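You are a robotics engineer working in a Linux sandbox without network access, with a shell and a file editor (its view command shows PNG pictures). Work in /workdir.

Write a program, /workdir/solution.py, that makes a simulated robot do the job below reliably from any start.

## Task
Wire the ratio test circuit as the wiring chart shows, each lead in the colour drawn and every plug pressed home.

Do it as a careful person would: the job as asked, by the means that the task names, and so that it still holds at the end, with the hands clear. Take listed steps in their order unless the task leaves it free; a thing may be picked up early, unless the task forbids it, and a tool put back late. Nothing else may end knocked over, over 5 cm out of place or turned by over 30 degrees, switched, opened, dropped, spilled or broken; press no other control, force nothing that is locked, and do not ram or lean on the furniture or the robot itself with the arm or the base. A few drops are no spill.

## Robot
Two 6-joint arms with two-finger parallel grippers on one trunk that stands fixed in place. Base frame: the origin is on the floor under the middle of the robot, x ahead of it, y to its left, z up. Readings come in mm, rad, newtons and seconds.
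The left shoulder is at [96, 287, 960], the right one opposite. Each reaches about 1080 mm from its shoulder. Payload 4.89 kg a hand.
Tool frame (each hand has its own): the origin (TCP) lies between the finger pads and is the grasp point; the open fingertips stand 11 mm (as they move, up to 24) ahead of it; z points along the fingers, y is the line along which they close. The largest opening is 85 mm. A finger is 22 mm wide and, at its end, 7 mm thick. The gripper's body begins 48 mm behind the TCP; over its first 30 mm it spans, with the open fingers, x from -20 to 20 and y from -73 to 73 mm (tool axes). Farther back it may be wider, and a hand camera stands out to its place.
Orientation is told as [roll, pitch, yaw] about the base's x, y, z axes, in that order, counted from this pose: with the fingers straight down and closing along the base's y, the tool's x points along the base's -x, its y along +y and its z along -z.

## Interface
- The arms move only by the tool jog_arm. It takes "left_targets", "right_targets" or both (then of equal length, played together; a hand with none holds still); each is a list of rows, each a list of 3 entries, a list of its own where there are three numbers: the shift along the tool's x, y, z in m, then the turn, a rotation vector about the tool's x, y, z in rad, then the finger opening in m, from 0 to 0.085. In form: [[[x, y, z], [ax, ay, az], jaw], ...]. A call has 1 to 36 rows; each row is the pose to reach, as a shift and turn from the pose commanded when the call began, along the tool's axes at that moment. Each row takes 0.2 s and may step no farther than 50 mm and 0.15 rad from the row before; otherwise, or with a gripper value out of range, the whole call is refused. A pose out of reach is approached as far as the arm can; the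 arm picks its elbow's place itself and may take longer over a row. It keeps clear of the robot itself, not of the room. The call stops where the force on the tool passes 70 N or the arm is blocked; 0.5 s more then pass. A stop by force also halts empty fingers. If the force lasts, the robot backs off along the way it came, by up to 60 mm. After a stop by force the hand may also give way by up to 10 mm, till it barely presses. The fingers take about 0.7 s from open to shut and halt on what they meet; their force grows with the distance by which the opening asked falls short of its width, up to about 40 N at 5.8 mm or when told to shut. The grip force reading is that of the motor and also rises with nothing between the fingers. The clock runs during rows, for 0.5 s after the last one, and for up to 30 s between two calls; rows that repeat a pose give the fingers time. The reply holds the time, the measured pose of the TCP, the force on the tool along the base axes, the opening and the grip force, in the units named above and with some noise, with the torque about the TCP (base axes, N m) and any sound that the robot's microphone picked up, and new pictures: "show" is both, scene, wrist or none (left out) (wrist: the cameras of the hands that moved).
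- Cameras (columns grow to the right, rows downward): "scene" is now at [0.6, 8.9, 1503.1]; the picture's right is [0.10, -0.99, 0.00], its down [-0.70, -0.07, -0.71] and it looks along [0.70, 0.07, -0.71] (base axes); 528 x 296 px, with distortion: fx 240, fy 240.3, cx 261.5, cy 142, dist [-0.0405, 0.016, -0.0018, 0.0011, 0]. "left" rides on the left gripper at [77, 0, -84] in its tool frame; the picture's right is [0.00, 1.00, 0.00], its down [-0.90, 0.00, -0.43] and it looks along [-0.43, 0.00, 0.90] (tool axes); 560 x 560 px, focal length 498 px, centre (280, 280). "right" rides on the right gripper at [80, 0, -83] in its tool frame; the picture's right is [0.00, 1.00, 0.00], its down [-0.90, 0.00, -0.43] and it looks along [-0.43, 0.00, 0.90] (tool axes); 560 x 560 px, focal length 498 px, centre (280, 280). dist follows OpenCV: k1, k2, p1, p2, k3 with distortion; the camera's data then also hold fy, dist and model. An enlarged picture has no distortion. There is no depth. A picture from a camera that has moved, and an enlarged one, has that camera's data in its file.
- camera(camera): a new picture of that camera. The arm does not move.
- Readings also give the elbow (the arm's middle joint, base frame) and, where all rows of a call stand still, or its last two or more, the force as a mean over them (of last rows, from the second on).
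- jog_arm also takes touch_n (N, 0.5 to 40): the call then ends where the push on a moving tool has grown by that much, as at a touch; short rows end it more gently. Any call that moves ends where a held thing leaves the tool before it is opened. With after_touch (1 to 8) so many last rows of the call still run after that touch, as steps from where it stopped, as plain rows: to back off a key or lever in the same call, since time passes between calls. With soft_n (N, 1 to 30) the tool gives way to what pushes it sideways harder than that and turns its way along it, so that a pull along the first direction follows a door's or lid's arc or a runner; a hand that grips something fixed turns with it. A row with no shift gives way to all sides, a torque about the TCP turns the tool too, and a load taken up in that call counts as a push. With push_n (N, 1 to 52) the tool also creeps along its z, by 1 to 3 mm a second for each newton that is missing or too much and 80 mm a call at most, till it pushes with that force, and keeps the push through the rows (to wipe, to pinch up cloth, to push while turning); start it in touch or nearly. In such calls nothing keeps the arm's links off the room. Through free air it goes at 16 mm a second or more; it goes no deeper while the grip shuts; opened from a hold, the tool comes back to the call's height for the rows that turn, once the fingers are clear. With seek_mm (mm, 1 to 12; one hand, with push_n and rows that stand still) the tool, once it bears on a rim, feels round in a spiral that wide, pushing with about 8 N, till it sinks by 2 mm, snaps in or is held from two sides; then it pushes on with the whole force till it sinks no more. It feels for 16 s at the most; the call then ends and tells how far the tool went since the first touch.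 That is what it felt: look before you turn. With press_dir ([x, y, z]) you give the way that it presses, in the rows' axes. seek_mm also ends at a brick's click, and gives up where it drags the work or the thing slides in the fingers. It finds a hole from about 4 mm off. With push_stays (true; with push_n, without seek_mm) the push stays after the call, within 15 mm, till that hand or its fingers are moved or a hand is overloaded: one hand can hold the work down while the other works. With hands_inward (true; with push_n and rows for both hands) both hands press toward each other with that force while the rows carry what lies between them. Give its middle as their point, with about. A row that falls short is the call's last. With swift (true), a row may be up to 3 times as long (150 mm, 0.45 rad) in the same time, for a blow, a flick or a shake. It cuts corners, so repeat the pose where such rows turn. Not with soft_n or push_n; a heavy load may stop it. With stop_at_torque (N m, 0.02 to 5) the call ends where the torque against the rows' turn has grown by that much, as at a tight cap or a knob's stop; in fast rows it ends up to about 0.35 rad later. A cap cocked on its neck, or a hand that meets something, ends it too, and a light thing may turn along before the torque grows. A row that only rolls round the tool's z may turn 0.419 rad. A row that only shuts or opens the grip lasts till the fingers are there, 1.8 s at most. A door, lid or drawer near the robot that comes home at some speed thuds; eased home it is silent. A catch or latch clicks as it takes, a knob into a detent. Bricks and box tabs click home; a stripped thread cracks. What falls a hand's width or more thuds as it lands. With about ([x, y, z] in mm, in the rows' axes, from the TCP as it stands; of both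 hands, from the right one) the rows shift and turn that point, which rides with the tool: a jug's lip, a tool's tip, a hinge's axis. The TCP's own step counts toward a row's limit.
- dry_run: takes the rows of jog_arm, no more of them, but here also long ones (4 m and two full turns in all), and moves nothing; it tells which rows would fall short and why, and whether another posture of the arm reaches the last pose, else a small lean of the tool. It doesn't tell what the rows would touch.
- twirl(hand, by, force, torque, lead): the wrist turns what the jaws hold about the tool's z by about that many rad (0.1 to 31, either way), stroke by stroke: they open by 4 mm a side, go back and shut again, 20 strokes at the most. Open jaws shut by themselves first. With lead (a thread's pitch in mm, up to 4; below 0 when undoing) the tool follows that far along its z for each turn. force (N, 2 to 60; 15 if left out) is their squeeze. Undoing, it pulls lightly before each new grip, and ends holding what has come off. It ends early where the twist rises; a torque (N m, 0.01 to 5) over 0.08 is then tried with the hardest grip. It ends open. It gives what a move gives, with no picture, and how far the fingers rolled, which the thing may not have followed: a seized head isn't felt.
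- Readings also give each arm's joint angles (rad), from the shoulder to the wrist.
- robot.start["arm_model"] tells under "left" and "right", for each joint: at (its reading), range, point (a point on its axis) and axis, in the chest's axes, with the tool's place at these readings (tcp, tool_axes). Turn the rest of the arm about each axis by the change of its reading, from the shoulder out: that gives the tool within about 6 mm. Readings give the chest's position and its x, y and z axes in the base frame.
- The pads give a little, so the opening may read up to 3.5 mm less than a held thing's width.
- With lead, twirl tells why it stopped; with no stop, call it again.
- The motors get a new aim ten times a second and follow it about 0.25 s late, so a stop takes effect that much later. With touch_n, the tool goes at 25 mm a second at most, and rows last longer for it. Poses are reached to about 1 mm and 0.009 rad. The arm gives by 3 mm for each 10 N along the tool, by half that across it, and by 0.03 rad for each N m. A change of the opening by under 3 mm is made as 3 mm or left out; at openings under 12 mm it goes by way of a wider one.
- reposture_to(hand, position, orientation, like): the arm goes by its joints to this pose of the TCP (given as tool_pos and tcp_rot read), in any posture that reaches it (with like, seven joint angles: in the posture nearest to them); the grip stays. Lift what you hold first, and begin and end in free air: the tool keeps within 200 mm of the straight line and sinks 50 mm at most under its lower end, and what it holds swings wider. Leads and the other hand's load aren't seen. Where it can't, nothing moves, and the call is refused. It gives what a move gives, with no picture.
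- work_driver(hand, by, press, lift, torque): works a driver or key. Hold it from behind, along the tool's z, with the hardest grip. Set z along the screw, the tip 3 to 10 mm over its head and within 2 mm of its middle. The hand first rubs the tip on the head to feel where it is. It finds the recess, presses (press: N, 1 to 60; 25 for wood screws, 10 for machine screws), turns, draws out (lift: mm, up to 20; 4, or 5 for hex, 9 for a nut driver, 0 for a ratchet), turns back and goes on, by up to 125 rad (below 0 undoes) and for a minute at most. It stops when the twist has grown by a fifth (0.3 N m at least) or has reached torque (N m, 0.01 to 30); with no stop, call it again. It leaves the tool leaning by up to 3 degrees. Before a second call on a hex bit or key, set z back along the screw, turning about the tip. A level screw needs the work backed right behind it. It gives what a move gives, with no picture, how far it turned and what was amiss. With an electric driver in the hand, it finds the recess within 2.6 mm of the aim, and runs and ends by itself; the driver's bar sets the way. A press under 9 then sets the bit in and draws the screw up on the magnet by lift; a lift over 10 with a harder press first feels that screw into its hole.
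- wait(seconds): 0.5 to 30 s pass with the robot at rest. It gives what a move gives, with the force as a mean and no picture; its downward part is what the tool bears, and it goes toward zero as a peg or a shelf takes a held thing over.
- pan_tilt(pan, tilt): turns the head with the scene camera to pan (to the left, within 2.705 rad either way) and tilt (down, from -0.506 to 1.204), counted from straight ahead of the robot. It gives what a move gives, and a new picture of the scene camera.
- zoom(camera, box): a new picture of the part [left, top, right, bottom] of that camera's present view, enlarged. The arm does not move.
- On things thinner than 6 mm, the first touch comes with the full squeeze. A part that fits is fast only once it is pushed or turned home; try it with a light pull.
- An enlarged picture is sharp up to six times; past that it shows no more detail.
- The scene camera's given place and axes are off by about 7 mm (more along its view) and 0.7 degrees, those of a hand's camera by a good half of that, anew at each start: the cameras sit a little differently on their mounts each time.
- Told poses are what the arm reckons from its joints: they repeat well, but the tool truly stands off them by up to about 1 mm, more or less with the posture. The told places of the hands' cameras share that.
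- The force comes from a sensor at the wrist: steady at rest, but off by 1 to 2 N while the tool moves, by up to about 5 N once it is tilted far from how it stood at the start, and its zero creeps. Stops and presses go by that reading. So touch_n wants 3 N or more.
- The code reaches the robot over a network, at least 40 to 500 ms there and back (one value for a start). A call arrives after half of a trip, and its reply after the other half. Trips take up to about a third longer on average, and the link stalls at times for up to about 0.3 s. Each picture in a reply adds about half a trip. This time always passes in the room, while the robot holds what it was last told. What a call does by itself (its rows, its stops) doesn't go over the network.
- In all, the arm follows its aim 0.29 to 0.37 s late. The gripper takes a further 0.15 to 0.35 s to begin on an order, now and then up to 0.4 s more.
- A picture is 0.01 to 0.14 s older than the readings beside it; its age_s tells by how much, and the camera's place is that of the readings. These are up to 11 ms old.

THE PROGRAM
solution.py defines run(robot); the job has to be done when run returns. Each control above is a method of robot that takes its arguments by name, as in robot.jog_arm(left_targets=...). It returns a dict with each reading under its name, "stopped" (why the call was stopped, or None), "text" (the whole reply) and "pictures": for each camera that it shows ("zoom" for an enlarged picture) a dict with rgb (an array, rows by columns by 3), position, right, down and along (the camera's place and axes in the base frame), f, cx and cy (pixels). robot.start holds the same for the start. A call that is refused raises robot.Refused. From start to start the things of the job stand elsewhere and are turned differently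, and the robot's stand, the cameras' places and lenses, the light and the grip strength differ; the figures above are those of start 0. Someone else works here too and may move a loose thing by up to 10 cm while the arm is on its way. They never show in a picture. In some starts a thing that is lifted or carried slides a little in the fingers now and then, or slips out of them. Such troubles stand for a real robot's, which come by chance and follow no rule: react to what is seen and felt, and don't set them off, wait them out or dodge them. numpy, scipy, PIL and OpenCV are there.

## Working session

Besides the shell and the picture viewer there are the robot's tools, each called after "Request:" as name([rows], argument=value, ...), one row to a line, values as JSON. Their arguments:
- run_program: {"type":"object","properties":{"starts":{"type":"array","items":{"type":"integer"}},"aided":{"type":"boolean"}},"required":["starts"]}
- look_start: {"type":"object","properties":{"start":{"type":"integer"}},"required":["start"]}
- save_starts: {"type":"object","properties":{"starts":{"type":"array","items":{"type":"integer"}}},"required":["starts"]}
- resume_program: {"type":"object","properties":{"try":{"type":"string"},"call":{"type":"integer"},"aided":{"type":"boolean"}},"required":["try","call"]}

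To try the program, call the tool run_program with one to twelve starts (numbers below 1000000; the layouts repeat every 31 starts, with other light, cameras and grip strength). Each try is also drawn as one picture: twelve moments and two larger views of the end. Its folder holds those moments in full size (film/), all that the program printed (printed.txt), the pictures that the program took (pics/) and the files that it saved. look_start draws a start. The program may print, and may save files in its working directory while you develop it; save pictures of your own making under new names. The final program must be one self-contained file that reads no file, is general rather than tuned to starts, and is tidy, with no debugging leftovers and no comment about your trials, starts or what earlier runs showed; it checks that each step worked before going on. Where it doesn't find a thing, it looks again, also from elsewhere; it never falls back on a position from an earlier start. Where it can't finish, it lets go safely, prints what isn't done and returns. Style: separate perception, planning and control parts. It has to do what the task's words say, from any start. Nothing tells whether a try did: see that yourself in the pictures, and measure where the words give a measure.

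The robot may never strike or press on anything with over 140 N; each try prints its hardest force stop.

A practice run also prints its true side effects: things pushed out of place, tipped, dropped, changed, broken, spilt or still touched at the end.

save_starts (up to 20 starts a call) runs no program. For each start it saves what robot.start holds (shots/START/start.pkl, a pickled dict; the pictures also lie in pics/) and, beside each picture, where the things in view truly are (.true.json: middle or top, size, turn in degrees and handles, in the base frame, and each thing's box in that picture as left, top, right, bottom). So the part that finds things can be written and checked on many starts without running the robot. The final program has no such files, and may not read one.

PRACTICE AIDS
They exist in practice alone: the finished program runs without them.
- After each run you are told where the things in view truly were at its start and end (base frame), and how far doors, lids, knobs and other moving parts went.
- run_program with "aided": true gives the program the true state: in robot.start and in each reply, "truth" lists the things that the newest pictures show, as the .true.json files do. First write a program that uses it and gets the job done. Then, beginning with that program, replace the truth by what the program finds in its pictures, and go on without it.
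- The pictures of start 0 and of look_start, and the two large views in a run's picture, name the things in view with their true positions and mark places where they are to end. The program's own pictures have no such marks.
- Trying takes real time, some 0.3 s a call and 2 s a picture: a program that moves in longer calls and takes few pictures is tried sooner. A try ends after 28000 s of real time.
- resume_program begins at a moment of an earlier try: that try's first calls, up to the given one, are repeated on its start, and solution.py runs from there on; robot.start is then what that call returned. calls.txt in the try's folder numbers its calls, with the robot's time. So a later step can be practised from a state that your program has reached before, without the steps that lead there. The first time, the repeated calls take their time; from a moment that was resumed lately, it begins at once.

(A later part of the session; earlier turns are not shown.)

View /workdir/tmp/a.png

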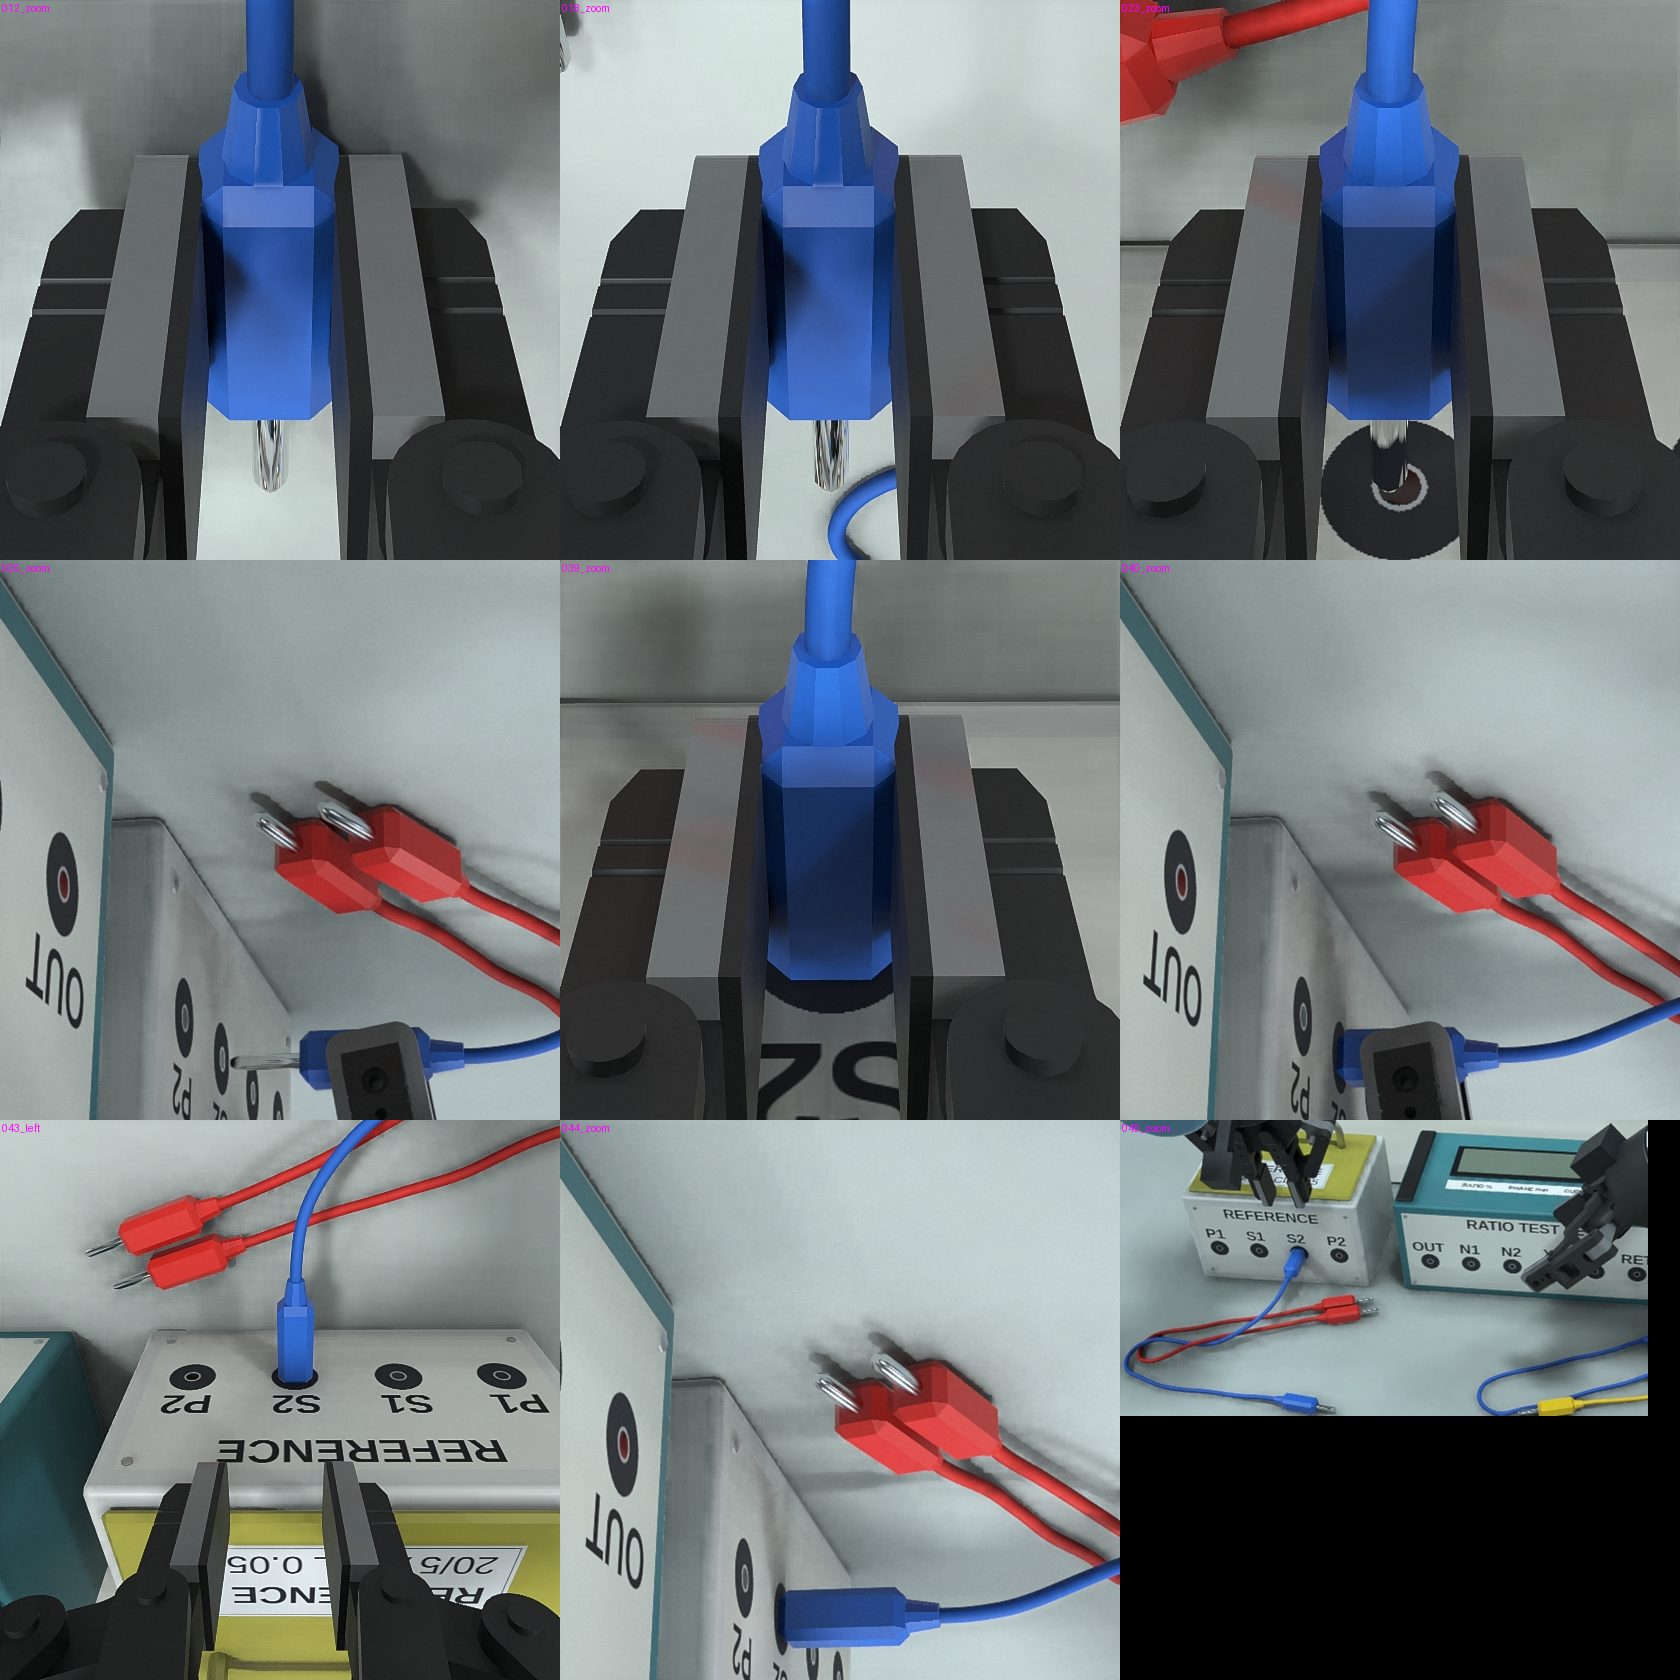

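```bash
cd /workdir; df -h . | tail -1; du -sh runs/*; mkdir -p src; cat > src/00_base.py <<'EOF'
"""Wire the ratio test circuit as the wiring chart shows.

The file has three parts: perception (pictures -> sockets, chart, plugs, cords),
planning (which plug next, and how to take it) and control (the arms and the job's loop).
Lengths are in mm, angles in rad, forces in N, places in the robot's base frame.
"""
import itertools
import math
from dataclasses import dataclass, field

import cv2
import numpy as np
from scipy import ndimage
from scipy.optimize import least_squares
from scipy.sparse import csr_matrix
from scipy.sparse.csgraph import dijkstra
from scipy.spatial.transform import Rotation

# ======================================================================================
# Sizes of the parts, and geometry
# ======================================================================================

HANDS = ("left", "right")
SIDE = {"left": 1.0, "right": -1.0}
UP = np.array([0.0, 0.0, 1.0])
DEG = math.pi / 180

SOCKET_COUNTS = (4, 6, 4, 2)        # per instrument, from left to right as on the chart
SOCKET_PITCH = 40.0
SOCKET_DISC = 18.0                  # diameter of the dark disc round a socket
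SOCKET_HEIGHT = 40.0                # above the bench

# A plug's place is the middle of its body's front face; its own x axis runs along the pin.
BODY_LENGTH = 32.0
BODY_HALF = 6.5
CHAMFER = 2.0
PIN_LENGTH = 18.0
TAIL_END = 41.0                     # the strain relief ends this far behind the front face
CORD_RADIUS = 2.0


def unit(v):
    return np.asarray(v, float) / np.linalg.norm(v)


def wrap(angle):
    return (angle + math.pi) % (2 * math.pi) - math.pi


def heading(yaw):
    return np.array([math.cos(yaw), math.sin(yaw), 0.0])


def turn(axis, angle):
    """Rotation matrix about the x (0), y (1) or z (2) axis."""
    c, s = math.cos(angle), math.sin(angle)
    i, j = (axis + 1) % 3, (axis + 2) % 3
    m = np.eye(3)
    m[i, i], m[i, j], m[j, i], m[j, j] = c, -s, s, c
    return m


TOOL_DOWN = np.diag([-1.0, 1.0, -1.0])


@dataclass
class Pose:
    """A hand's pose: yaw is where its camera faces, tilt leans the fingertips forward,
    roll leans them to the left."""
    pos: np.ndarray
    yaw: float = 0.0
    tilt: float = 0.0
    roll: float = 0.0

    def __post_init__(self):
        self.pos = np.array(self.pos, float)

    @property
    def axes(self):
        return turn(2, self.yaw) @ turn(0, self.roll) @ turn(1, -self.tilt) @ TOOL_DOWN

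    @staticmethod
    def from_axes(pos, axes):
        yaw, roll, pitch = Rotation.from_matrix(axes @ TOOL_DOWN).as_euler("ZXY")
        return Pose(pos, yaw, -pitch, roll)

    def shifted(self, shift):
        return Pose(self.pos + shift, self.yaw, self.tilt, self.roll)

    def to_base(self, points):
        return self.pos + np.asarray(points, float) @ self.axes.T

    def placing(self, tool_point, place):
        """The pose with these angles that puts a point of the tool at a place."""
        return Pose(place - self.axes @ tool_point, self.yaw, self.tilt, self.roll)


def box_corners(xs, ys, zs):
    return np.array(list(itertools.product(xs, ys, zs)), float)


EOF
cat > src/10_camera.py <<'EOF'
# ======================================================================================
# Perception: cameras and sockets
# ======================================================================================

class View:
    """A picture with its camera; mount corrects the camera's told place (mm) and axes (rad)."""

    def __init__(self, picture, mount=None):
        self.rgb = np.ascontiguousarray(picture["rgb"])
        self.f, self.centre = float(picture["f"]), np.array([picture["cx"], picture["cy"]], float)
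        self.told_pos = np.array(picture["position"], float)
        axes = np.column_stack([picture[k] for k in ("right", "down", "along")])
        self.told_axes = Rotation.from_matrix(axes).as_matrix()
        self.set_mount(np.zeros(6) if mount is None else mount)

    def set_mount(self, mount):
        self.pos = self.told_pos + self.told_axes @ mount[:3]
        self.axes = self.told_axes @ Rotation.from_rotvec(mount[3:]).as_matrix()

    def project(self, points):
        q = (np.asarray(points, float) - self.pos) @ self.axes
        return q[..., :2] / np.maximum(q[..., 2:], 1.0) * self.f + self.centre

    def rays(self, pixels):
        q = (np.asarray(pixels, float) - self.centre) / self.f
        return np.concatenate([q, np.ones_like(q[..., :1])], -1) @ self.axes.T

    def on_plane(self, pixels, point, normal=UP):
        rays = self.rays(pixels)
        return self.pos + rays * (((point - self.pos) @ normal) / (rays @ normal))[..., None]

    def scale(self, point):
        """Pixels per mm at a place."""
        return self.f / ((point - self.pos) @ self.axes[:, 2])

    def shows(self, pixels, margin=0):
        size = np.array(self.rgb.shape[1::-1]) - 1
        return np.all((pixels >= margin) & (pixels <= size - margin), -1)


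def sample(image, pixels, outside=0):
    """Values of an image at an array (rows x columns x 2) of sub-pixel places."""
    pixels = np.asarray(pixels, np.float32)
    return cv2.remap(image, pixels[..., 0], pixels[..., 1], cv2.INTER_LINEAR,
                     borderMode=cv2.BORDER_CONSTANT, borderValue=outside)


def brightness(rgb):
    return rgb.astype(np.float32).mean(2)


def disc_outline(grey, ellipse):
    """Refits a dark ellipse to where its edge is half as bright; None if it is no clean disc."""
    (u, v), (a, b), angle = ellipse
    t = np.linspace(0, 2 * math.pi, 48, endpoint=False)
    rim = np.column_stack([a / 2 * np.cos(t), b / 2 * np.sin(t)]) @ turn(2, angle * DEG)[:2, :2].T
    radii = np.linspace(0.6, 1.36, 39)
    profiles = sample(grey, (u, v) + rim[:, None] * radii[None, :, None])
    dark, light = np.median(profiles[:, :5]), np.median(profiles[:, -5:])
    over = profiles - (dark + light) / 2
    first = np.argmax(over > 0, 1)
    rows = np.nonzero(first > 4)[0]
    if dark > 0.6 * light or len(rows) < 40:
        return None
    before, after = over[rows, first[rows] - 1], over[rows, first[rows]]
    edge = radii[first[rows]] - (radii[1] - radii[0]) * after / (after - before)
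    clean = np.abs(edge - np.median(edge)) < 0.05 + 1.0 / a
    if clean.sum() < 40:
        return None
    return cv2.fitEllipse(((u, v) + rim[rows[clean]] * edge[clean, None]).astype(np.float32))


def find_discs(view, smallest=9, largest=70):
    """The sockets' dark discs in a picture, as rows of column, row and long diameter."""
    grey = cv2.GaussianBlur(brightness(view.rgb), (0, 0), 0.6)
    ground = cv2.morphologyEx(grey, cv2.MORPH_CLOSE, np.ones((largest, largest), np.uint8))
    discs = []
    for level in (0.5, 0.62):
        dark = (grey < level * ground).astype(np.uint8)
        for contour in cv2.findContours(dark, cv2.RETR_LIST, cv2.CHAIN_APPROX_NONE)[0]:
            if len(contour) < 2 * smallest:
                continue
            centre, (a, b), angle = cv2.fitEllipse(contour)
            if not (smallest <= b <= largest and a > 0.35 * b and view.shows(np.array(centre), 0.7 * b)):
                continue
            if abs(cv2.contourArea(contour) / (math.pi * a * b / 4) - 1) > 0.08:
                continue
            if any(math.dist(centre, d[:2]) < d[2] / 2 for d in discs):
                continue
            fitted = disc_outline(grey, (centre, (a + 1, b + 1), angle))
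            if fitted is not None:
                discs.append((*fitted[0], fitted[1][1]))
    return np.array(discs).reshape(-1, 3)


def rough_sockets(view):
    """Places of the sockets in one picture: their even spacing in a level row gives the range."""
    discs = find_discs(view)
    rays = view.rays(discs[:, :2])
    pairs = []
    for i, j in itertools.combinations(range(len(discs)), 2):
        if max(rays[i, 2], rays[j, 2]) > -0.2:
            continue
        drop = SOCKET_PITCH / np.linalg.norm(rays[i] / rays[i, 2] - rays[j] / rays[j, 2])
        sizes = discs[[i, j], 2] * drop / -rays[[i, j], 2] / view.f
        if np.all(np.abs(sizes / SOCKET_DISC - 1.04) < 0.2):
            pairs.append((i, j, drop))
    if len(pairs) < 2:
        return np.zeros((0, 3))
    drops = np.array([p[2] for p in pairs])
    usual = max(drops, key=lambda d: np.sum(np.abs(drops / d - 1) < 0.03))
    pairs = [p for p in pairs if abs(p[2] / usual - 1) < 0.05]
    members = sorted({k for p in pairs for k in p[:2]})
    return view.on_plane(discs[members, :2], view.pos - UP * np.mean([p[2] for p in pairs]))


@dataclass
class Instrument:
    """A box with a level row of sockets on its front; yaw is the way that a plug goes in."""
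    centre: np.ndarray
    yaw: float
    count: int

    def sockets(self):
        steps = (self.count - 1) / 2 - np.arange(self.count)
        return self.centre + np.outer(steps * SOCKET_PITCH, heading(self.yaw + math.pi / 2))

    def to_local(self, points):
        return (points - self.centre) @ turn(2, self.yaw)

    def to_base(self, points):
        return self.centre + points @ turn(2, self.yaw).T


def group_sockets(points):
    """The instruments, from left to right, that these socket places make up."""
    merged = []
    for p in sorted(points, key=lambda p: -p[1]):
        if merged and abs(np.mean(merged[-1], 0)[1] - p[1]) < SOCKET_PITCH / 2:
            merged[-1].append(p)
        else:
            merged.append([p])
    rows = []
    for p in (np.mean(m, 0) for m in merged):
        if rows and abs(rows[-1][-1][1] - p[1]) < 1.4 * SOCKET_PITCH:
            rows[-1].append(p)
        else:
            rows.append([p])
    rows = [np.array(row) for row in rows if len(row) > 1]
    return [Instrument(row.mean(0), math.atan2(*(row[0] - row[-1])[1::-1]) - math.pi / 2, len(row))
            for row in rows]


def all_sockets(instruments):
    return np.vstack([instrument.sockets() for instrument in instruments])


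def disc_centres(view, instruments):
    """Where the middles of the discs' outlines fall in a picture, with perspective."""
    t = np.arange(8) * math.pi / 4
    rim = SOCKET_DISC / 2 * np.column_stack([0 * t, np.cos(t), np.sin(t)])
    centres = []
    for instrument in instruments:
        sockets = instrument.sockets()
        mean = view.project(sockets[:, None] + rim @ turn(2, instrument.yaw).T).mean(1)
        centres.append(2 * mean - view.project(sockets))
    return np.vstack(centres)


def calibrate(views, instruments, mount):
    """Adjusts one hand's camera mount and the instruments' places together, so that they explain
    the discs in all views. Gives both, the error in pixels and how often each socket was seen."""
    found = [find_discs(view) for view in views]
    start = np.concatenate([mount] + [np.r_[i.centre, i.yaw] for i in instruments])
    spread = np.r_[[6.0] * 3, [0.01] * 3, [10.0, 10.0, 10.0, 0.1] * len(instruments)]

    def unpack(x):
        for view in views:
            view.set_mount(x[:6])
        return [Instrument(p[:3], p[3], i.count) for p, i in zip(x[6:].reshape(-1, 4), instruments)]

    def match(x, reach):
        model, matches = unpack(x), []
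        for view, discs in zip(views, found):
            gaps = np.linalg.norm(discs[:, None, :2] - disc_centres(view, model), axis=2)
            scales = np.maximum(view.scale(all_sockets(model)), 1e-6)
            nearest = gaps.argmin(1)
            good = ((gaps.min(1) < reach * scales[nearest])
                    & (np.abs(discs[:, 2] / scales[nearest] / SOCKET_DISC - 1.05) < 0.22))
            matches.append((nearest[good], discs[good, :2]))
        return matches

    def errors(x, matches):
        model = unpack(x)
        seen = [(disc_centres(view, model)[ids] - pixels).ravel()
                for view, (ids, pixels) in zip(views, matches)]
        level = np.diff([i.centre[2] for i in model])
        return np.concatenate(seen + [0.3 * level, 0.3 * (x - start) / spread])

    x = start
    for reach in (16.0, 4.0):
        matches = match(x, reach)
        fit = least_squares(errors, x, args=(matches,), x_scale=spread, loss="soft_l1", f_scale=0.5)
        x = fit.x
    ids = np.concatenate([m[0] for m in matches])
    error = np.sqrt(np.mean(fit.fun[:2 * len(ids)] ** 2)) if len(ids) else math.inf
    return x[:6], unpack(x), error, np.bincount(ids, minlength=sum(i.count for i in instruments))


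EOF
cat > src/50_arm.py <<'EOF'
# ======================================================================================
# Control: the arms
# ======================================================================================

class Arms:
    """Moves the hands to poses in the base frame and keeps the latest readings."""
    OPEN = 85.0
    MAX_ROWS = 36

    def __init__(self, robot):
        self.robot = robot
        self.readings = dict(robot.start)
        self.aim = {hand: self.pose(hand) for hand in HANDS}
        self.jaw = {hand: min(self.opening(hand), self.OPEN) for hand in HANDS}
        self.mount = {hand: np.zeros(6) for hand in HANDS}
        self.heard = ""

    def pose(self, hand):
        axes = Rotation.from_euler("xyz", self.readings[hand + "_tcp_rot"]).as_matrix() @ TOOL_DOWN
        pose = Pose.from_axes(self.readings[hand + "_tool_pos"], axes)
        pose.yaw = reachable_yaw(hand, pose)
        return pose

    def force(self, hand):
        return np.array(self.readings[hand + "_contact_force"], float)

    def opening(self, hand):
        return float(self.readings[hand + "_opening"])

    def _rows(self, hand, path, step):
        """Rows through the poses of a path, as shifts and turns from the present aim."""
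        start = last = self.aim[hand]
        rows = []
        for pose in path:
            a = np.r_[last.pos, last.yaw, last.tilt, last.roll]
            b = np.r_[pose.pos, reachable_yaw(hand, pose), pose.tilt, pose.roll]
            n = max(1, math.ceil(np.linalg.norm((b - a)[:3]) / step),
                    math.ceil(np.linalg.norm((b - a)[3:]) / 0.135))
            for k in range(1, n + 1):
                v = a + (b - a) * k / n
                last = Pose(v[:3], *v[3:])
                rows.append(last)
        return rows or [start]

    def _targets(self, hand, poses):
        start = self.aim[hand]
        return [[((pose.pos - start.pos) @ start.axes / 1000).tolist(),
                 Rotation.from_matrix(start.axes.T @ pose.axes).as_rotvec().tolist(),
                 self.jaw[hand] / 1000] for pose in poses]

    def move_both(self, paths, step=45.0, hold=0, loaded=False, **options):
        """Plays a path for each hand given. Returns why it was stopped, or None.
        Unless the tool is loaded, the known aim is drawn toward the measured pose."""
        rows = {hand: self._rows(hand, path, step) for hand, path in paths.items()}
        count = max(map(len, rows.values())) + hold
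        rows = {hand: r + r[-1:] * (count - len(r)) for hand, r in rows.items()}
        self.heard = ""
        for first in range(0, count, self.MAX_ROWS):
            part = {hand: r[first:first + self.MAX_ROWS] for hand, r in rows.items()}
            targets = {hand + "_targets": self._targets(hand, poses) for hand, poses in part.items()}
            reply = self.robot.jog_arm(**targets, **options)
            self.readings.update(reply)
            self.heard += " ".join(line for line in reply["text"].splitlines() if line.startswith("heard"))
            for hand, poses in part.items():
                self.aim[hand] = self._blend(poses[-1], self.pose(hand), reply["stopped"], loaded)
            if reply["stopped"]:
                return reply["stopped"]
        return None

    @staticmethod
    def _blend(aim, measured, stopped, loaded):
        gap = measured.pos - aim.pos
        turns = wrap(np.array([measured.yaw - aim.yaw, measured.tilt - aim.tilt, measured.roll - aim.roll]))
        if stopped:
            share = 1.0
        elif loaded:
            share = 0.0
        else:
            share = 1.0 if np.linalg.norm(gap) > 2.0 or np.abs(turns).max() > 0.015 else 0.3
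        return Pose(aim.pos + share * gap, *(np.array([aim.yaw, aim.tilt, aim.roll]) + share * turns))

    def move(self, hand, *path, jaw=None, **options):
        if jaw is not None:
            self.jaw[hand] = jaw
        return self.move_both({hand: path}, **options)

    def grip(self, hand, jaw, loaded=True):
        """Moves the fingers alone and gives the opening that they reach."""
        self.move(hand, self.aim[hand], jaw=jaw, hold=1, loaded=loaded)
        return self.opening(hand)

    def view(self, hand, box=None):
        """A picture of a hand's camera, or of a part of its view."""
        if box is None:
            picture = self.robot.camera(camera=hand)["pictures"][hand]
        else:
            picture = self.robot.zoom(camera=hand, box=[int(v) for v in box])["pictures"]["zoom"]
        return View(picture, self.mount[hand])


EOF
cat > src/30_reach.py <<'EOF'
# ======================================================================================
# Planning: what an arm reaches
# ======================================================================================

ARM_BASE = {"left": np.array([60.0, 420.0, 960.0]), "right": np.array([60.0, -420.0, 960.0])}
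ARM_OFFSET = 133.5                  # of the wrist from the arm's plane
WRIST_LINK = 100.0
TOOL_LENGTH = 242.0
ARM_STRETCH = 803.0                 # shoulder to wrist, with the elbow still a little bent
WRIST_TURN = 163 * DEG              # the last joint's range, less a margin


def arm_posture(hand, pose):
    """The arm's bearing, its stretch and the angle of its last joint at a pose."""
    axes = pose.axes
    wrist = pose.pos - TOOL_LENGTH * axes[:, 2] - ARM_BASE[hand]
    radius = max(math.hypot(*wrist[:2]), ARM_OFFSET)
    bearing = math.atan2(wrist[1], wrist[0]) + SIDE[hand] * math.asin(ARM_OFFSET / radius)
    normal = heading(bearing + math.pi / 2)
    link = unit(np.cross(axes[:, 2], normal))
    inner = wrist - WRIST_LINK * link
    stretch = np.linalg.norm(inner - normal * (inner @ normal))
    return bearing, stretch, math.atan2(-link @ axes[:, 1], -link @ axes[:, 0])


def reachable_yaw(hand, pose):
    """The pose's yaw, unwrapped so that the last joint need not pass its stop to get there."""
    bearing, _, joint = arm_posture(hand, pose)
    return bearing + joint + wrap(pose.yaw - bearing - joint)


def reaches(hand, pose):
    _, stretch, joint = arm_posture(hand, pose)
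    return 250.0 < stretch < ARM_STRETCH and abs(joint) < WRIST_TURN


EOF
cat > exp/rec.py <<'EOF'

import pickle as _pk, time as _time, traceback as _tb
class _Rec:
    """dev only: logs calls and replies (without pixels)"""
    def __init__(s, robot):
        s.r=robot; s.start=robot.start; s.Refused=robot.Refused; s.log=[('start',{},s._strip(robot.start))]; s.t=0; s.n=0
    def _strip(s,r):
        d={k:v for k,v in r.items() if k!='pictures'}
        d['pictures']={k:{a:b for a,b in v.items() if a!='rgb'} for k,v in (r.get('pictures') or {}).items()}
        return d
    def __getattr__(s,name):
        f=getattr(s.r,name)
        def g(**kw):
            s.n+=1
            try: r=f(**kw)
            except s.Refused as e:
                s.log.append((name,kw,{'refused':str(e)})); print('REFUSED',name,e); raise
            s.log.append((name,kw,s._strip(r))); s.t=r.get('t',s.t)
            if s.n%20==0: s.save()
            return r
        return g
    def save(s): _pk.dump(s.log,open('rec.pkl','wb'))
EOF
cat > exp/e3.py <<'EOF'
np.set_printoptions(precision=2,suppress=True,linewidth=200)
def look_at(target, distance, yaw, tilt):
    p=Pose([0,0,0],yaw,tilt)
    return p.placing(np.array([77,0,-84.])+distance*np.array([-0.34,0,0.94]),target)
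def run(robot):
    robot=_Rec(robot); A=Arms(robot)
    A.move_both({h:[Pose([500,220*SIDE[h],1050],0,25*DEG)] for h in HANDS})
    V={h:[A.view(h)] for h in HANDS}
    pts=[rough_sockets(V[h][0]) for h in HANDS]
    ins=group_sockets(np.vstack(pts)); print(ins)
    if tuple(i.count for i in ins)!=SOCKET_COUNTS: print(pts); robot.save(); return
    S=all_sockets(ins)
    mid=S.mean(0)
    A.move_both({h:[Pose([450,450*SIDE[h],1100],0,0)] for h in HANDS})
    sc=View(robot.camera(camera='scene')['pictures']['scene'])
    px=sc.project([mid+[130,y,z] for y in(-260,300) for z in (100,480)])
    box=np.r_[np.maximum(px.min(0),0),px.max(0)].astype(int).tolist()
    robot.zoom(camera='scene',box=box)
    span={'left':(S[0],S[np.argmin(abs(S[:,1]+20))]),'right':(S[np.argmin(abs(S[:,1]-20))],S[-1])}
    for share,dist,yaw,tilt in ((.12,270,-25,25),(.2,230,20,35),(.45,300,0,5),(.55,230,-20,35),(.85,260,25,20),(.9,230,-5,15)):
        P={h:[look_at(span[h][0]+share*(span[h][1]-span[h][0]),dist,yaw*DEG,tilt*DEG)] for h in HANDS}
        st=A.move_both(P)
        for h in HANDS:
            V[h].append(A.view(h))
            q=A.pose(h); print(h,P[h][0].pos,q.pos-P[h][0].pos,np.array(arm_posture(h,q)),A.readings[h+'_joint angles'],st)
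    for h in HANDS:
        m,I,e,n=calibrate(V[h],ins,np.zeros(6)); A.mount[h]=m
        print(h,m[:3],m[3:]/DEG,e,n)
        for i in I: print('   ',i.centre,round(i.yaw/DEG,2))
    st=A.move_both({h:[Pose([mid[0]-228,mid[1]+230*SIDE[h],mid[2]+450],0,0)] for h in HANDS}); print(st)
    for h in HANDS: A.view(h)
    A.view('left',[0,60,330,390])
    robot.save()
EOF
cat src/00_base.py src/10_camera.py src/30_reach.py src/50_arm.py exp/rec.py exp/e3.py > solution.py
cat > exp/t1.py <<'EOF'
import sys,pickle; sys.path.insert(0,'.')
from solution import *
for i in range(12):
    d=pickle.load(open(f'shots/{i}/start.pkl','rb'))
    pts=[rough_sockets(View(d['pictures'][h])) for h in HANDS]
    print(i,[len(p) for p in pts],[(x.count,x.centre.round(),round(x.yaw/DEG,1)) for x in group_sockets(np.vstack(pts))])
    for h in HANDS: print('   ',np.array(arm_posture(h,Pose(d[h+'_tool_pos']))),d[h+'_joint angles'])
EOF
python3 exp/t1.py | sed 's/array//g; s/np.float64//g' | head -24
```

```text
/dev/vda        252G  1.5G   80G   2% /
1.2M	runs/002_start1
6.9M	runs/003_start0
17M	runs/004_start0
22M	runs/005_start0
23M	runs/006_start0
24M	runs/006_start31
0 [4, 6] [(4, ([863., 408., 785.]), 0.2), (4, ([856., -87., 777.]), -0.5), (2, ([ 854., -257.,  777.]), -0.5)]
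    [  0.26 564.32  -0.26] [-0.264, 0.175, 0.0, 1.618, 1.792, 1.571, -0.264]
    [  0.27 596.21  -0.27] [0.265, 0.099, 0.0, 1.508, 1.607, 1.571, 0.265]
1 [8, 6] [(3, ([863., 342., 779.]), 0.1), (5, ([863., 133., 779.]), 0.1), (4, ([ 860., -136.,  782.]), -0.3), (2, ([ 859., -306.,  782.]), -0.2)]
    [ -0.19 520.51   0.19] [0.19, 0.047, 0.0, 1.763, 1.81, 1.571, 0.19]
    [  0.21 539.23  -0.21] [0.211, 0.059, 0.0, 1.702, 1.759, 1.569, 0.211]
2 [8, 4] [(4, ([863., 261., 781.]), 0.0), (4, ([863.,  51., 781.]), 0.1), (2, ([ 860., -283.,  787.]), 0.1), (2, ([ 860., -413.,  787.]), 0.0)]
    [ -0.23 530.4    0.23] [0.229, 0.086, 0.0, 1.731, 1.817, 1.571, 0.229]
    [ -0.14 543.3    0.14] [-0.145, 0.161, 0.0, 1.691, 1.855, 1.574, -0.147]
3 [9, 6] [(4, ([868., 364., 769.]), 0.2), (5, ([869., 134., 769.]), 0.2), (4, ([ 866., -141.,  782.]), 0.4), (2, ([ 868., -311.,  782.]), 0.5)]
    [ -0.13 518.78   0.13] [0.126, -0.033, 0.0, 1.77, 1.742, 1.569, 0.122]
    [  0.18 568.56  -0.18] [0.18, 0.009, 0.0, 1.607, 1.618, 1.571, 0.18]
4 [7, 6] [(4, ([860., 409., 780.]), -0.3), (3, ([859., 219., 780.]), -0.3), (4, ([861., -96., 783.]), -0.1), (2, ([ 860., -266.,  783.]), -0.1)]
    [  0.07 578.91  -0.07] [-0.07, 0.113, 0.0, 1.567, 1.682, 1.571, -0.068]
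    [  0.32 598.3   -0.32] [0.321, 0.162, 0.0, 1.503, 1.667, 1.571, 0.321]
5 [7, 6] [(4, ([859., 458., 784.]), -0.1), (3, ([859., 268., 784.]), 0.0), (4, ([860., -44., 781.]), -0.1), (2, ([ 860., -214.,  781.]), -0.1)]
    [  0.33 513.68  -0.33] [-0.33, -0.094, 0.0, 1.785, 1.691, 1.571, -0.328]
    [  0.29 592.71  -0.29] [0.288, 0.126, 0.0, 1.52, 1.646, 1.571, 0.29]
6 [6, 6] [(4, ([861., 357., 774.]), -0.7), (2, ([859., 187., 774.]), -0.8), (4, ([ 863., -146.,  784.]), 0.0), (2, ([ 863., -316.,  784.]), 0.0)]
    [  0.07 595.34  -0.07] [-0.068, 0.091, 0.0, 1.511, 1.602, 1.571, -0.068]
    [  0.29 572.06  -0.29] [0.291, 0.138, 0.0, 1.592, 1.73, 1.571, 0.291]
7 [4, 6] [(4, ([868., 359., 769.]), -0.2), (4, ([ 864., -146.,  783.]), -0.2), (2, ([ 863., -316.,  783.]), -0.4)]
    [  0.1 616.3  -0.1] [-0.103, 0.356, 0.0, 1.435, 1.791, 1.571, -0.105]
    [  0.23 556.39  -0.23] [0.227, 0.066, 0.0, 1.644, 1.71, 1.569, 0.225]
```

Request:
run_program(starts=[0,1,2,3,4,5,6,7,8,9,10,11], aided=true)

```text
start 0: the program ran to its end; ended at 28 s after 28 calls; force stops 0; side effects: none; picture: runs/007_start0/film.png
truly, at the start (base frame, mm): red patch lead middle [781.0, 450.0, 744.0]; red test plug middle [830.0, 344.0, 746.0], turned -165.0 degrees; red test plug middle [819.0, 335.0, 746.0], turned -155.0 degrees; black patch lead middle [567.0, 349.0, 735.0]; black test plug middle [647.0, 199.0, 746.0], turned -159.0 degrees; black test plug middle [606.0, 184.0, 746.0], turned -159.0 degrees; red patch lead middle [700.0, -251.0, 744.0]; red test plug middle [684.0, -132.0, 746.0], turned -1.0 degrees; red test plug middle [727.0, -133.0, 747.0], turned -3.0 degrees; blue patch lead middle [754.0, 118.0, 743.0]; blue test plug middle [824.0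, 20.0, 746.0], turned -153.0 degrees; blue test plug middle [785.0, 0.0, 746.0], turned -153.0 degrees; blue patch lead middle [742.0, 449.0, 744.0]; blue test plug middle [738.0, 326.0, 746.0], turned 168.0 degrees; blue test plug middle [696.0, 340.0, 746.0], turned 168.0 degrees; yellow patch lead middle [750.0, -201.0, 743.0]
truly, at the end (base frame, mm): red patch lead middle [781.0, 450.0, 744.0]; red test plug middle [830.0, 344.0, 746.0], turned -165.0 degrees; red test plug middle [819.0, 335.0, 746.0], turned -155.0 degrees; black patch lead middle [567.0, 349.0, 735.0]; black test plug middle [647.0, 199.0, 746.0], turned -159.0 degrees; black test plug middle [606.0, 184.0, 746.0], turned -159.0 degrees; red patch lead middle [700.0, -251.0, 744.0]; red test plug middle [684.0, -132.0, 746.0], turned -1.0 degrees; red test plug middle [727.0, -133.0, 747.0], turned -3.0 degrees; blue patch lead middle [754.0, 118.0, 743.0]; blue test plug middle [824.0, 20.0, 746.0], turned -153.0 degrees; blue test plug middle [785.0, 0.0, 746.0], turned -153.0 degrees; blue patch lead middle [742.0, 449.0, 744.0]; blue test plug middle [738.0, 326.0, 746.0], turned 168.0 degrees; blue test plug middle [696.0, 340.0, 746.0], turned 168.0 degrees; yellow patch lead middle [750.0, -201.0, 743.0]
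[Instrument(centre=array([861.39, 407.15, 783.84]), yaw=0.005784302899093374, count=4), Instrument(centre=array([862.89, 157.44, 783.84]), yaw=0.005273994056447906, count=6), Instrument(centre=array([858.72, -88.64, 776.71]), yaw=-0.036613326343250874, count=4), Instrument(centre=array([ 855.54, -256.69,  774.34]), yaw=-0.010365611544261188, count=2)]
left [783.83 443.64 930.62] [-0.43  1.06 -0.82] [  0.32 548.68  -0.7 ] [-0.318, 0.489, 0.0, 1.672, 2.489, 1.283, -0.703] None
right [785.25  53.35 930.34] [-0.15 -0.45  0.16] [  0.52 727.12  -0.91] [0.518, 0.89, 0.0, 0.948, 2.101, 1.92, 0.908] None
left [788.84 341.71 890.02] [-0.24  0.09 -0.02] [  0.01 517.97   0.28] [-0.014, 0.593, 0.0, 1.772, 2.95, 1.759, 0.278] None
right [789.62 -35.65 889.55] [-0.32 -0.65  0.35] [  0.32 595.6    0.02] [0.316, 0.737, 0.0, 1.51, 2.861, 1.555, -0.026] None
left [818.82 244.02 975.7 ] [ 0.38 -0.02 -0.5 ] [ -0.06 693.66   0.06] [0.058, 0.674, 0.0, 1.115, 1.873, 1.576, 0.056] None
right [817.62 -92.91 974.63] [ 1.08 -0.49 -0.53] [  0.25 738.52  -0.25] [0.25, 0.806, 0.0, 0.885, 1.775, 1.588, 0.251] None
left [788.8  220.71 887.53] [-0.3   0.09 -0.23] [ -0.03 523.78  -0.26] [0.031, 0.609, 0.0, 1.752, 2.95, 1.395, -0.264] None
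right [ 786.79 -100.06  886.22] [ 0.51 -0.44 -0.12] [  0.36 603.47  -0.61] [0.358, 0.74, 0.0, 1.48, 2.714, 1.953, 0.611] None
left [801.51  17.98 924.61] [ 0.59  1.12 -0.11] [ -0.41 709.3    0.81] [0.41, 0.833, 0.0, 1.04, 2.107, 1.829, 0.813] None
right [ 797.12 -254.28  922.59] [ 0.48  0.38 -0.09] [ -0.   589.12   0.42] [-0.005, 0.571, 0.0, 1.532, 2.419, 1.422, -0.417] None
left [825.69  23.98 904.81] [-0.09  0.52  0.29] [ -0.34 713.73   0.25] [0.339, 0.867, 0.0, 1.018, 2.135, 1.635, 0.248] None
right [ 820.9  -240.19  902.67] [-0.   -0.51 -0.07] [  0.07 631.39  -0.15] [0.072, 0.674, 0.0, 1.377, 2.313, 1.611, 0.154] None
left [0.59 1.21 3.76] [0.25 0.15 0.13] 0.1122649672714137 [2 3 2 3 3 4 4 4 4 4 1 2 0 0 0 0]
    [864.59 409.53 780.29] 0.06
    [864.78 159.38 780.3 ] 0.02
    [864.71 -90.76 780.27] -0.36
    [ 855.54 -256.69  780.22] -0.59
right [-1.9   8.43  1.23] [-0.1  -0.22 -0.26] 0.10127297370286722 [0 0 0 0 0 0 0 0 2 3 3 4 4 5 4 4]
    [861.39 407.15 779.36] 0.33
    [865.1  159.49 779.32] 0.03
    [864.91 -90.58 779.39] -0.01
    [ 864.8  -260.62  779.45] -0.08
None

start 1: the program ran to its end; ended at 29 s after 28 calls; force stops 0; side effects: none; picture: runs/007_start1/film.png
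truly, at the start (base frame, mm): red patch lead middle [791.0, 381.0, 744.0]; red test plug middle [815.0, 257.0, 746.0], turned -179.0 degrees; red test plug middle [782.0, 269.0, 747.0], turned -168.0 degrees; black patch lead middle [584.0, 218.0, 741.0]; black test plug middle [659.0, 65.0, 746.0], turned -161.0 degrees; black test plug middle [617.0, 51.0, 746.0], turned -161.0 degrees; red patch lead middle [748.0, -272.0, 743.0]; red test plug middle [703.0, -158.0, 746.0], turned 12.0 degrees; red test plug middle [747.0, -151.0, 746.0], turned 10.0 degrees; blue patch lead middle [812.0, 54.0, 743.0]; blue test plug middle [842.0, -64.0, 746.0], turned -176.0 degrees; blue test plug middle [798.0, -66.0, 746.0], turned -176.0 degrees; blue patch lead middle [747.0, 359.0, 744.0]; blue test plug middle [733.0, 239.0, 746.0], turned 165.0 degrees; blue test plug middle [702.0, 247.0, 746.0], turned 167.0 degrees; yellow patch lead middle [815.0, -281.0, 743.0]
truly, at the end (base frame, mm): red patch lead middle [791.0, 381.0, 744.0]; red test plug middle [815.0, 257.0, 746.0], turned -179.0 degrees; red test plug middle [782.0, 269.0, 747.0], turned -168.0 degrees; black patch lead middle [584.0, 218.0, 741.0]; black test plug middle [659.0, 65.0, 746.0], turned -161.0 degrees; black test plug middle [617.0, 51.0, 746.0], turned -161.0 degrees; red patch lead middle [748.0, -272.0, 743.0]; red test plug middle [703.0, -158.0, 746.0], turned 12.0 degrees; red test plug middle [747.0, -151.0, 746.0], turned 10.0 degrees; blue patch lead middle [812.0, 54.0, 743.0]; blue test plug middle [842.0, -64.0, 746.0], turned -176.0 degrees; blue test plug middle [798.0, -66.0, 746.0], turned -176.0 degrees; blue patch lead middle [747.0, 359.0, 744.0]; blue test plug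 middle [733.0, 239.0, 746.0], turned 165.0 degrees; blue test plug middle [702.0, 247.0, 746.0], turned 167.0 degrees; yellow patch lead middle [815.0, -281.0, 743.0]
[Instrument(centre=array([863.11, 362.54, 778.69]), yaw=0.0020959021008524203, count=4), Instrument(centre=array([863.  , 112.88, 779.12]), yaw=-0.00925055126959573, count=6), Instrument(centre=array([ 858.67, -135.77,  781.26]), yaw=-0.0033343260757490167, count=4), Instrument(centre=array([ 857.98, -305.35,  781.26]), yaw=-0.0025796775826760765, count=2)]
left [785.69 409.38 926.38] [ 0.01  0.62 -0.68] [  0.26 546.42  -0.65] [-0.264, 0.496, 0.0, 1.677, 2.519, 1.302, -0.651] None
right [784.39   8.29 927.01] [-0.59 -0.59 -1.41] [  0.47 699.06  -0.86] [0.469, 0.822, 0.0, 1.089, 2.187, 1.911, 0.86] None
left [790.63 314.34 886.38] [-0.23  0.46  0.22] [ -0.03 525.17   0.31] [0.03, 0.611, 0.0, 1.747, 2.934, 1.784, 0.312] None
right [789.07 -81.04 887.15] [ 0.43  0.34 -1.15] [  0.25 574.72   0.08] [0.251, 0.703, 0.0, 1.583, 2.896, 1.515, -0.08] None
left [820.42 238.19 973.95] [ 0.78  0.31 -0.25] [ -0.07 695.34   0.07] [0.065, 0.681, 0.0, 1.107, 1.876, 1.58, 0.065] None
right [ 818.05 -139.32  975.15] [ 0.45 -0.28 -0.45] [  0.19 721.66  -0.19] [0.192, 0.754, 0.0, 0.977, 1.817, 1.587, 0.194] None
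left [790.31 223.5  886.53] [-0.01  1.   -0.73] [ -0.02 524.8   -0.27] [0.024, 0.613, 0.0, 1.749, 2.946, 1.388, -0.267] None
right [ 787.62 -146.88  887.9 ] [ 0.28  0.28 -0.7 ] [  0.29 582.52  -0.55] [0.293, 0.7, 0.0, 1.555, 2.766, 1.92, 0.548] None
left [802.78  46.62 925.89] [-0.38  0.18  0.01] [ -0.38 694.72   0.78] [0.375, 0.796, 0.0, 1.11, 2.149, 1.819, 0.782] None
right [ 799.12 -302.33  927.77] [-0.32  0.43 -0.27] [ -0.08 584.3    0.49] [-0.077, 0.548, 0.0, 1.552, 2.407, 1.403, -0.487] None
left [826.93  56.93 906.46] [ 0.07 -0.13  0.14] [ -0.3  700.81   0.21] [0.3, 0.831, 0.0, 1.082, 2.164, 1.63, 0.209] None
right [ 823.11 -288.45  908.43] [-0.51 -0.75 -0.33] [  0.   623.09  -0.09] [0.003, 0.649, 0.0, 1.407, 2.32, 1.593, 0.089] None
left [-3.67  0.48  0.14] [-0.15  0.05  0.11] 0.11767955958159601 [3 3 3 3 4 3 5 4 4 3 1 0 0 0 0 0]
    [864.98 359.53 779.99] -0.02
    [864.79 109.29 780.  ] -0.07
    [ 862.5  -140.26  780.12] -1.53
    [ 857.98 -305.35  780.13] -0.15
right [-3.64  0.99  4.79] [-0.23 -0.13 -0.06] 0.17732992822723853 [0 0 0 0 0 0 0 1 3 3 3 4 4 6 4 4]
    [863.11 362.54 780.54] 0.12
    [864.81 109.32 780.56] 0.01
    [ 864.96 -140.57  780.14] -0.1
    [ 864.67 -310.38  780.16] -0.08
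None

start 2: the program ran to its end; ended at 24 s after 28 calls; force stops 0; side effects: none; picture: runs/007_start2/film.png
truly, at the start (base frame, mm): red patch lead middle [820.0, 267.0, 743.0]; red test plug middle [837.0, 146.0, 746.0], turned 177.0 degrees; red test plug middle [793.0, 148.0, 746.0], turned 177.0 degrees; black patch lead middle [656.0, 174.0, 744.0]; black test plug middle [655.0, 6.0, 746.0], turned 175.0 degrees; black test plug middle [612.0, 7.0, 746.0], turned 175.0 degrees; red patch lead middle [742.0, -423.0, 744.0]; red test plug middle [704.0, -308.0, 746.0], turned 7.0 degrees; red test plug middle [748.0, -301.0, 746.0], turned 8.0 degrees; blue patch lead middle [796.0, 27.0, 743.0]; blue test plug middle [832.0, -89.0, 746.0], turned -174.0 degrees; blue test plug middle [788.0, -94.0, 746.0], turned -174.0 degrees; blue patch lead middle [723.0, 252.0, 744.0]; blue test plug middle [758.0, 133.0, 746.0], turned -171.0 degrees; blue test plug middle [720.0, 135.0, 746.0], turned -173.0 degrees; yellow patch lead middle [764.0, -343.0, 743.0]
truly, at the end (base frame, mm): red patch lead middle [820.0, 267.0, 743.0]; red test plug middle [837.0, 146.0, 746.0], turned 177.0 degrees; red test plug middle [793.0, 148.0, 746.0], turned 177.0 degrees; black patch lead middle [656.0, 174.0, 744.0]; black test plug middle [655.0, 6.0, 746.0], turned 175.0 degrees; black test plug middle [612.0, 7.0, 746.0], turned 175.0 degrees; red patch lead middle [742.0, -423.0, 744.0]; red test plug middle [704.0, -308.0, 746.0], turned 7.0 degrees; red test plug middle [748.0, -301.0, 746.0], turned 8.0 degrees; blue patch lead middle [796.0, 27.0, 743.0]; blue test plug middle [832.0, -89.0, 746.0], turned -174.0 degrees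; blue test plug middle [788.0, -94.0, 746.0], turned -174.0 degrees; blue patch lead middle [723.0, 252.0, 744.0]; blue test plug middle [758.0, 133.0, 746.0], turned -171.0 degrees; blue test plug middle [720.0, 135.0, 746.0], turned -173.0 degrees; yellow patch lead middle [764.0, -343.0, 743.0]
[Instrument(centre=array([862.31, 261.69, 779.64]), yaw=0.002830016620058995, count=4), Instrument(centre=array([860.74,   8.91, 781.54]), yaw=-0.022383807066052697, count=6), Instrument(centre=array([ 858.26, -243.59,  783.44]), yaw=0.00015734280681911628, count=4), Instrument(centre=array([ 858.34, -413.29,  783.44]), yaw=0.0009957479527380464, count=2)]
left [784.73 317.75 927.51] [ 0.37  1.25 -0.91] [  0.12 549.03  -0.51] [-0.122, 0.504, 0.0, 1.669, 2.546, 1.344, -0.511] None
right [783.66   9.44 929.41] [ 0.44  0.16 -0.91] [  0.47 700.78  -0.86] [0.471, 0.822, 0.0, 1.082, 2.18, 1.911, 0.86] None
left [789.6  228.86 887.63] [-0.1   0.64  0.07] [ -0.17 549.91   0.44] [0.169, 0.648, 0.0, 1.667, 2.862, 1.862, 0.436] None
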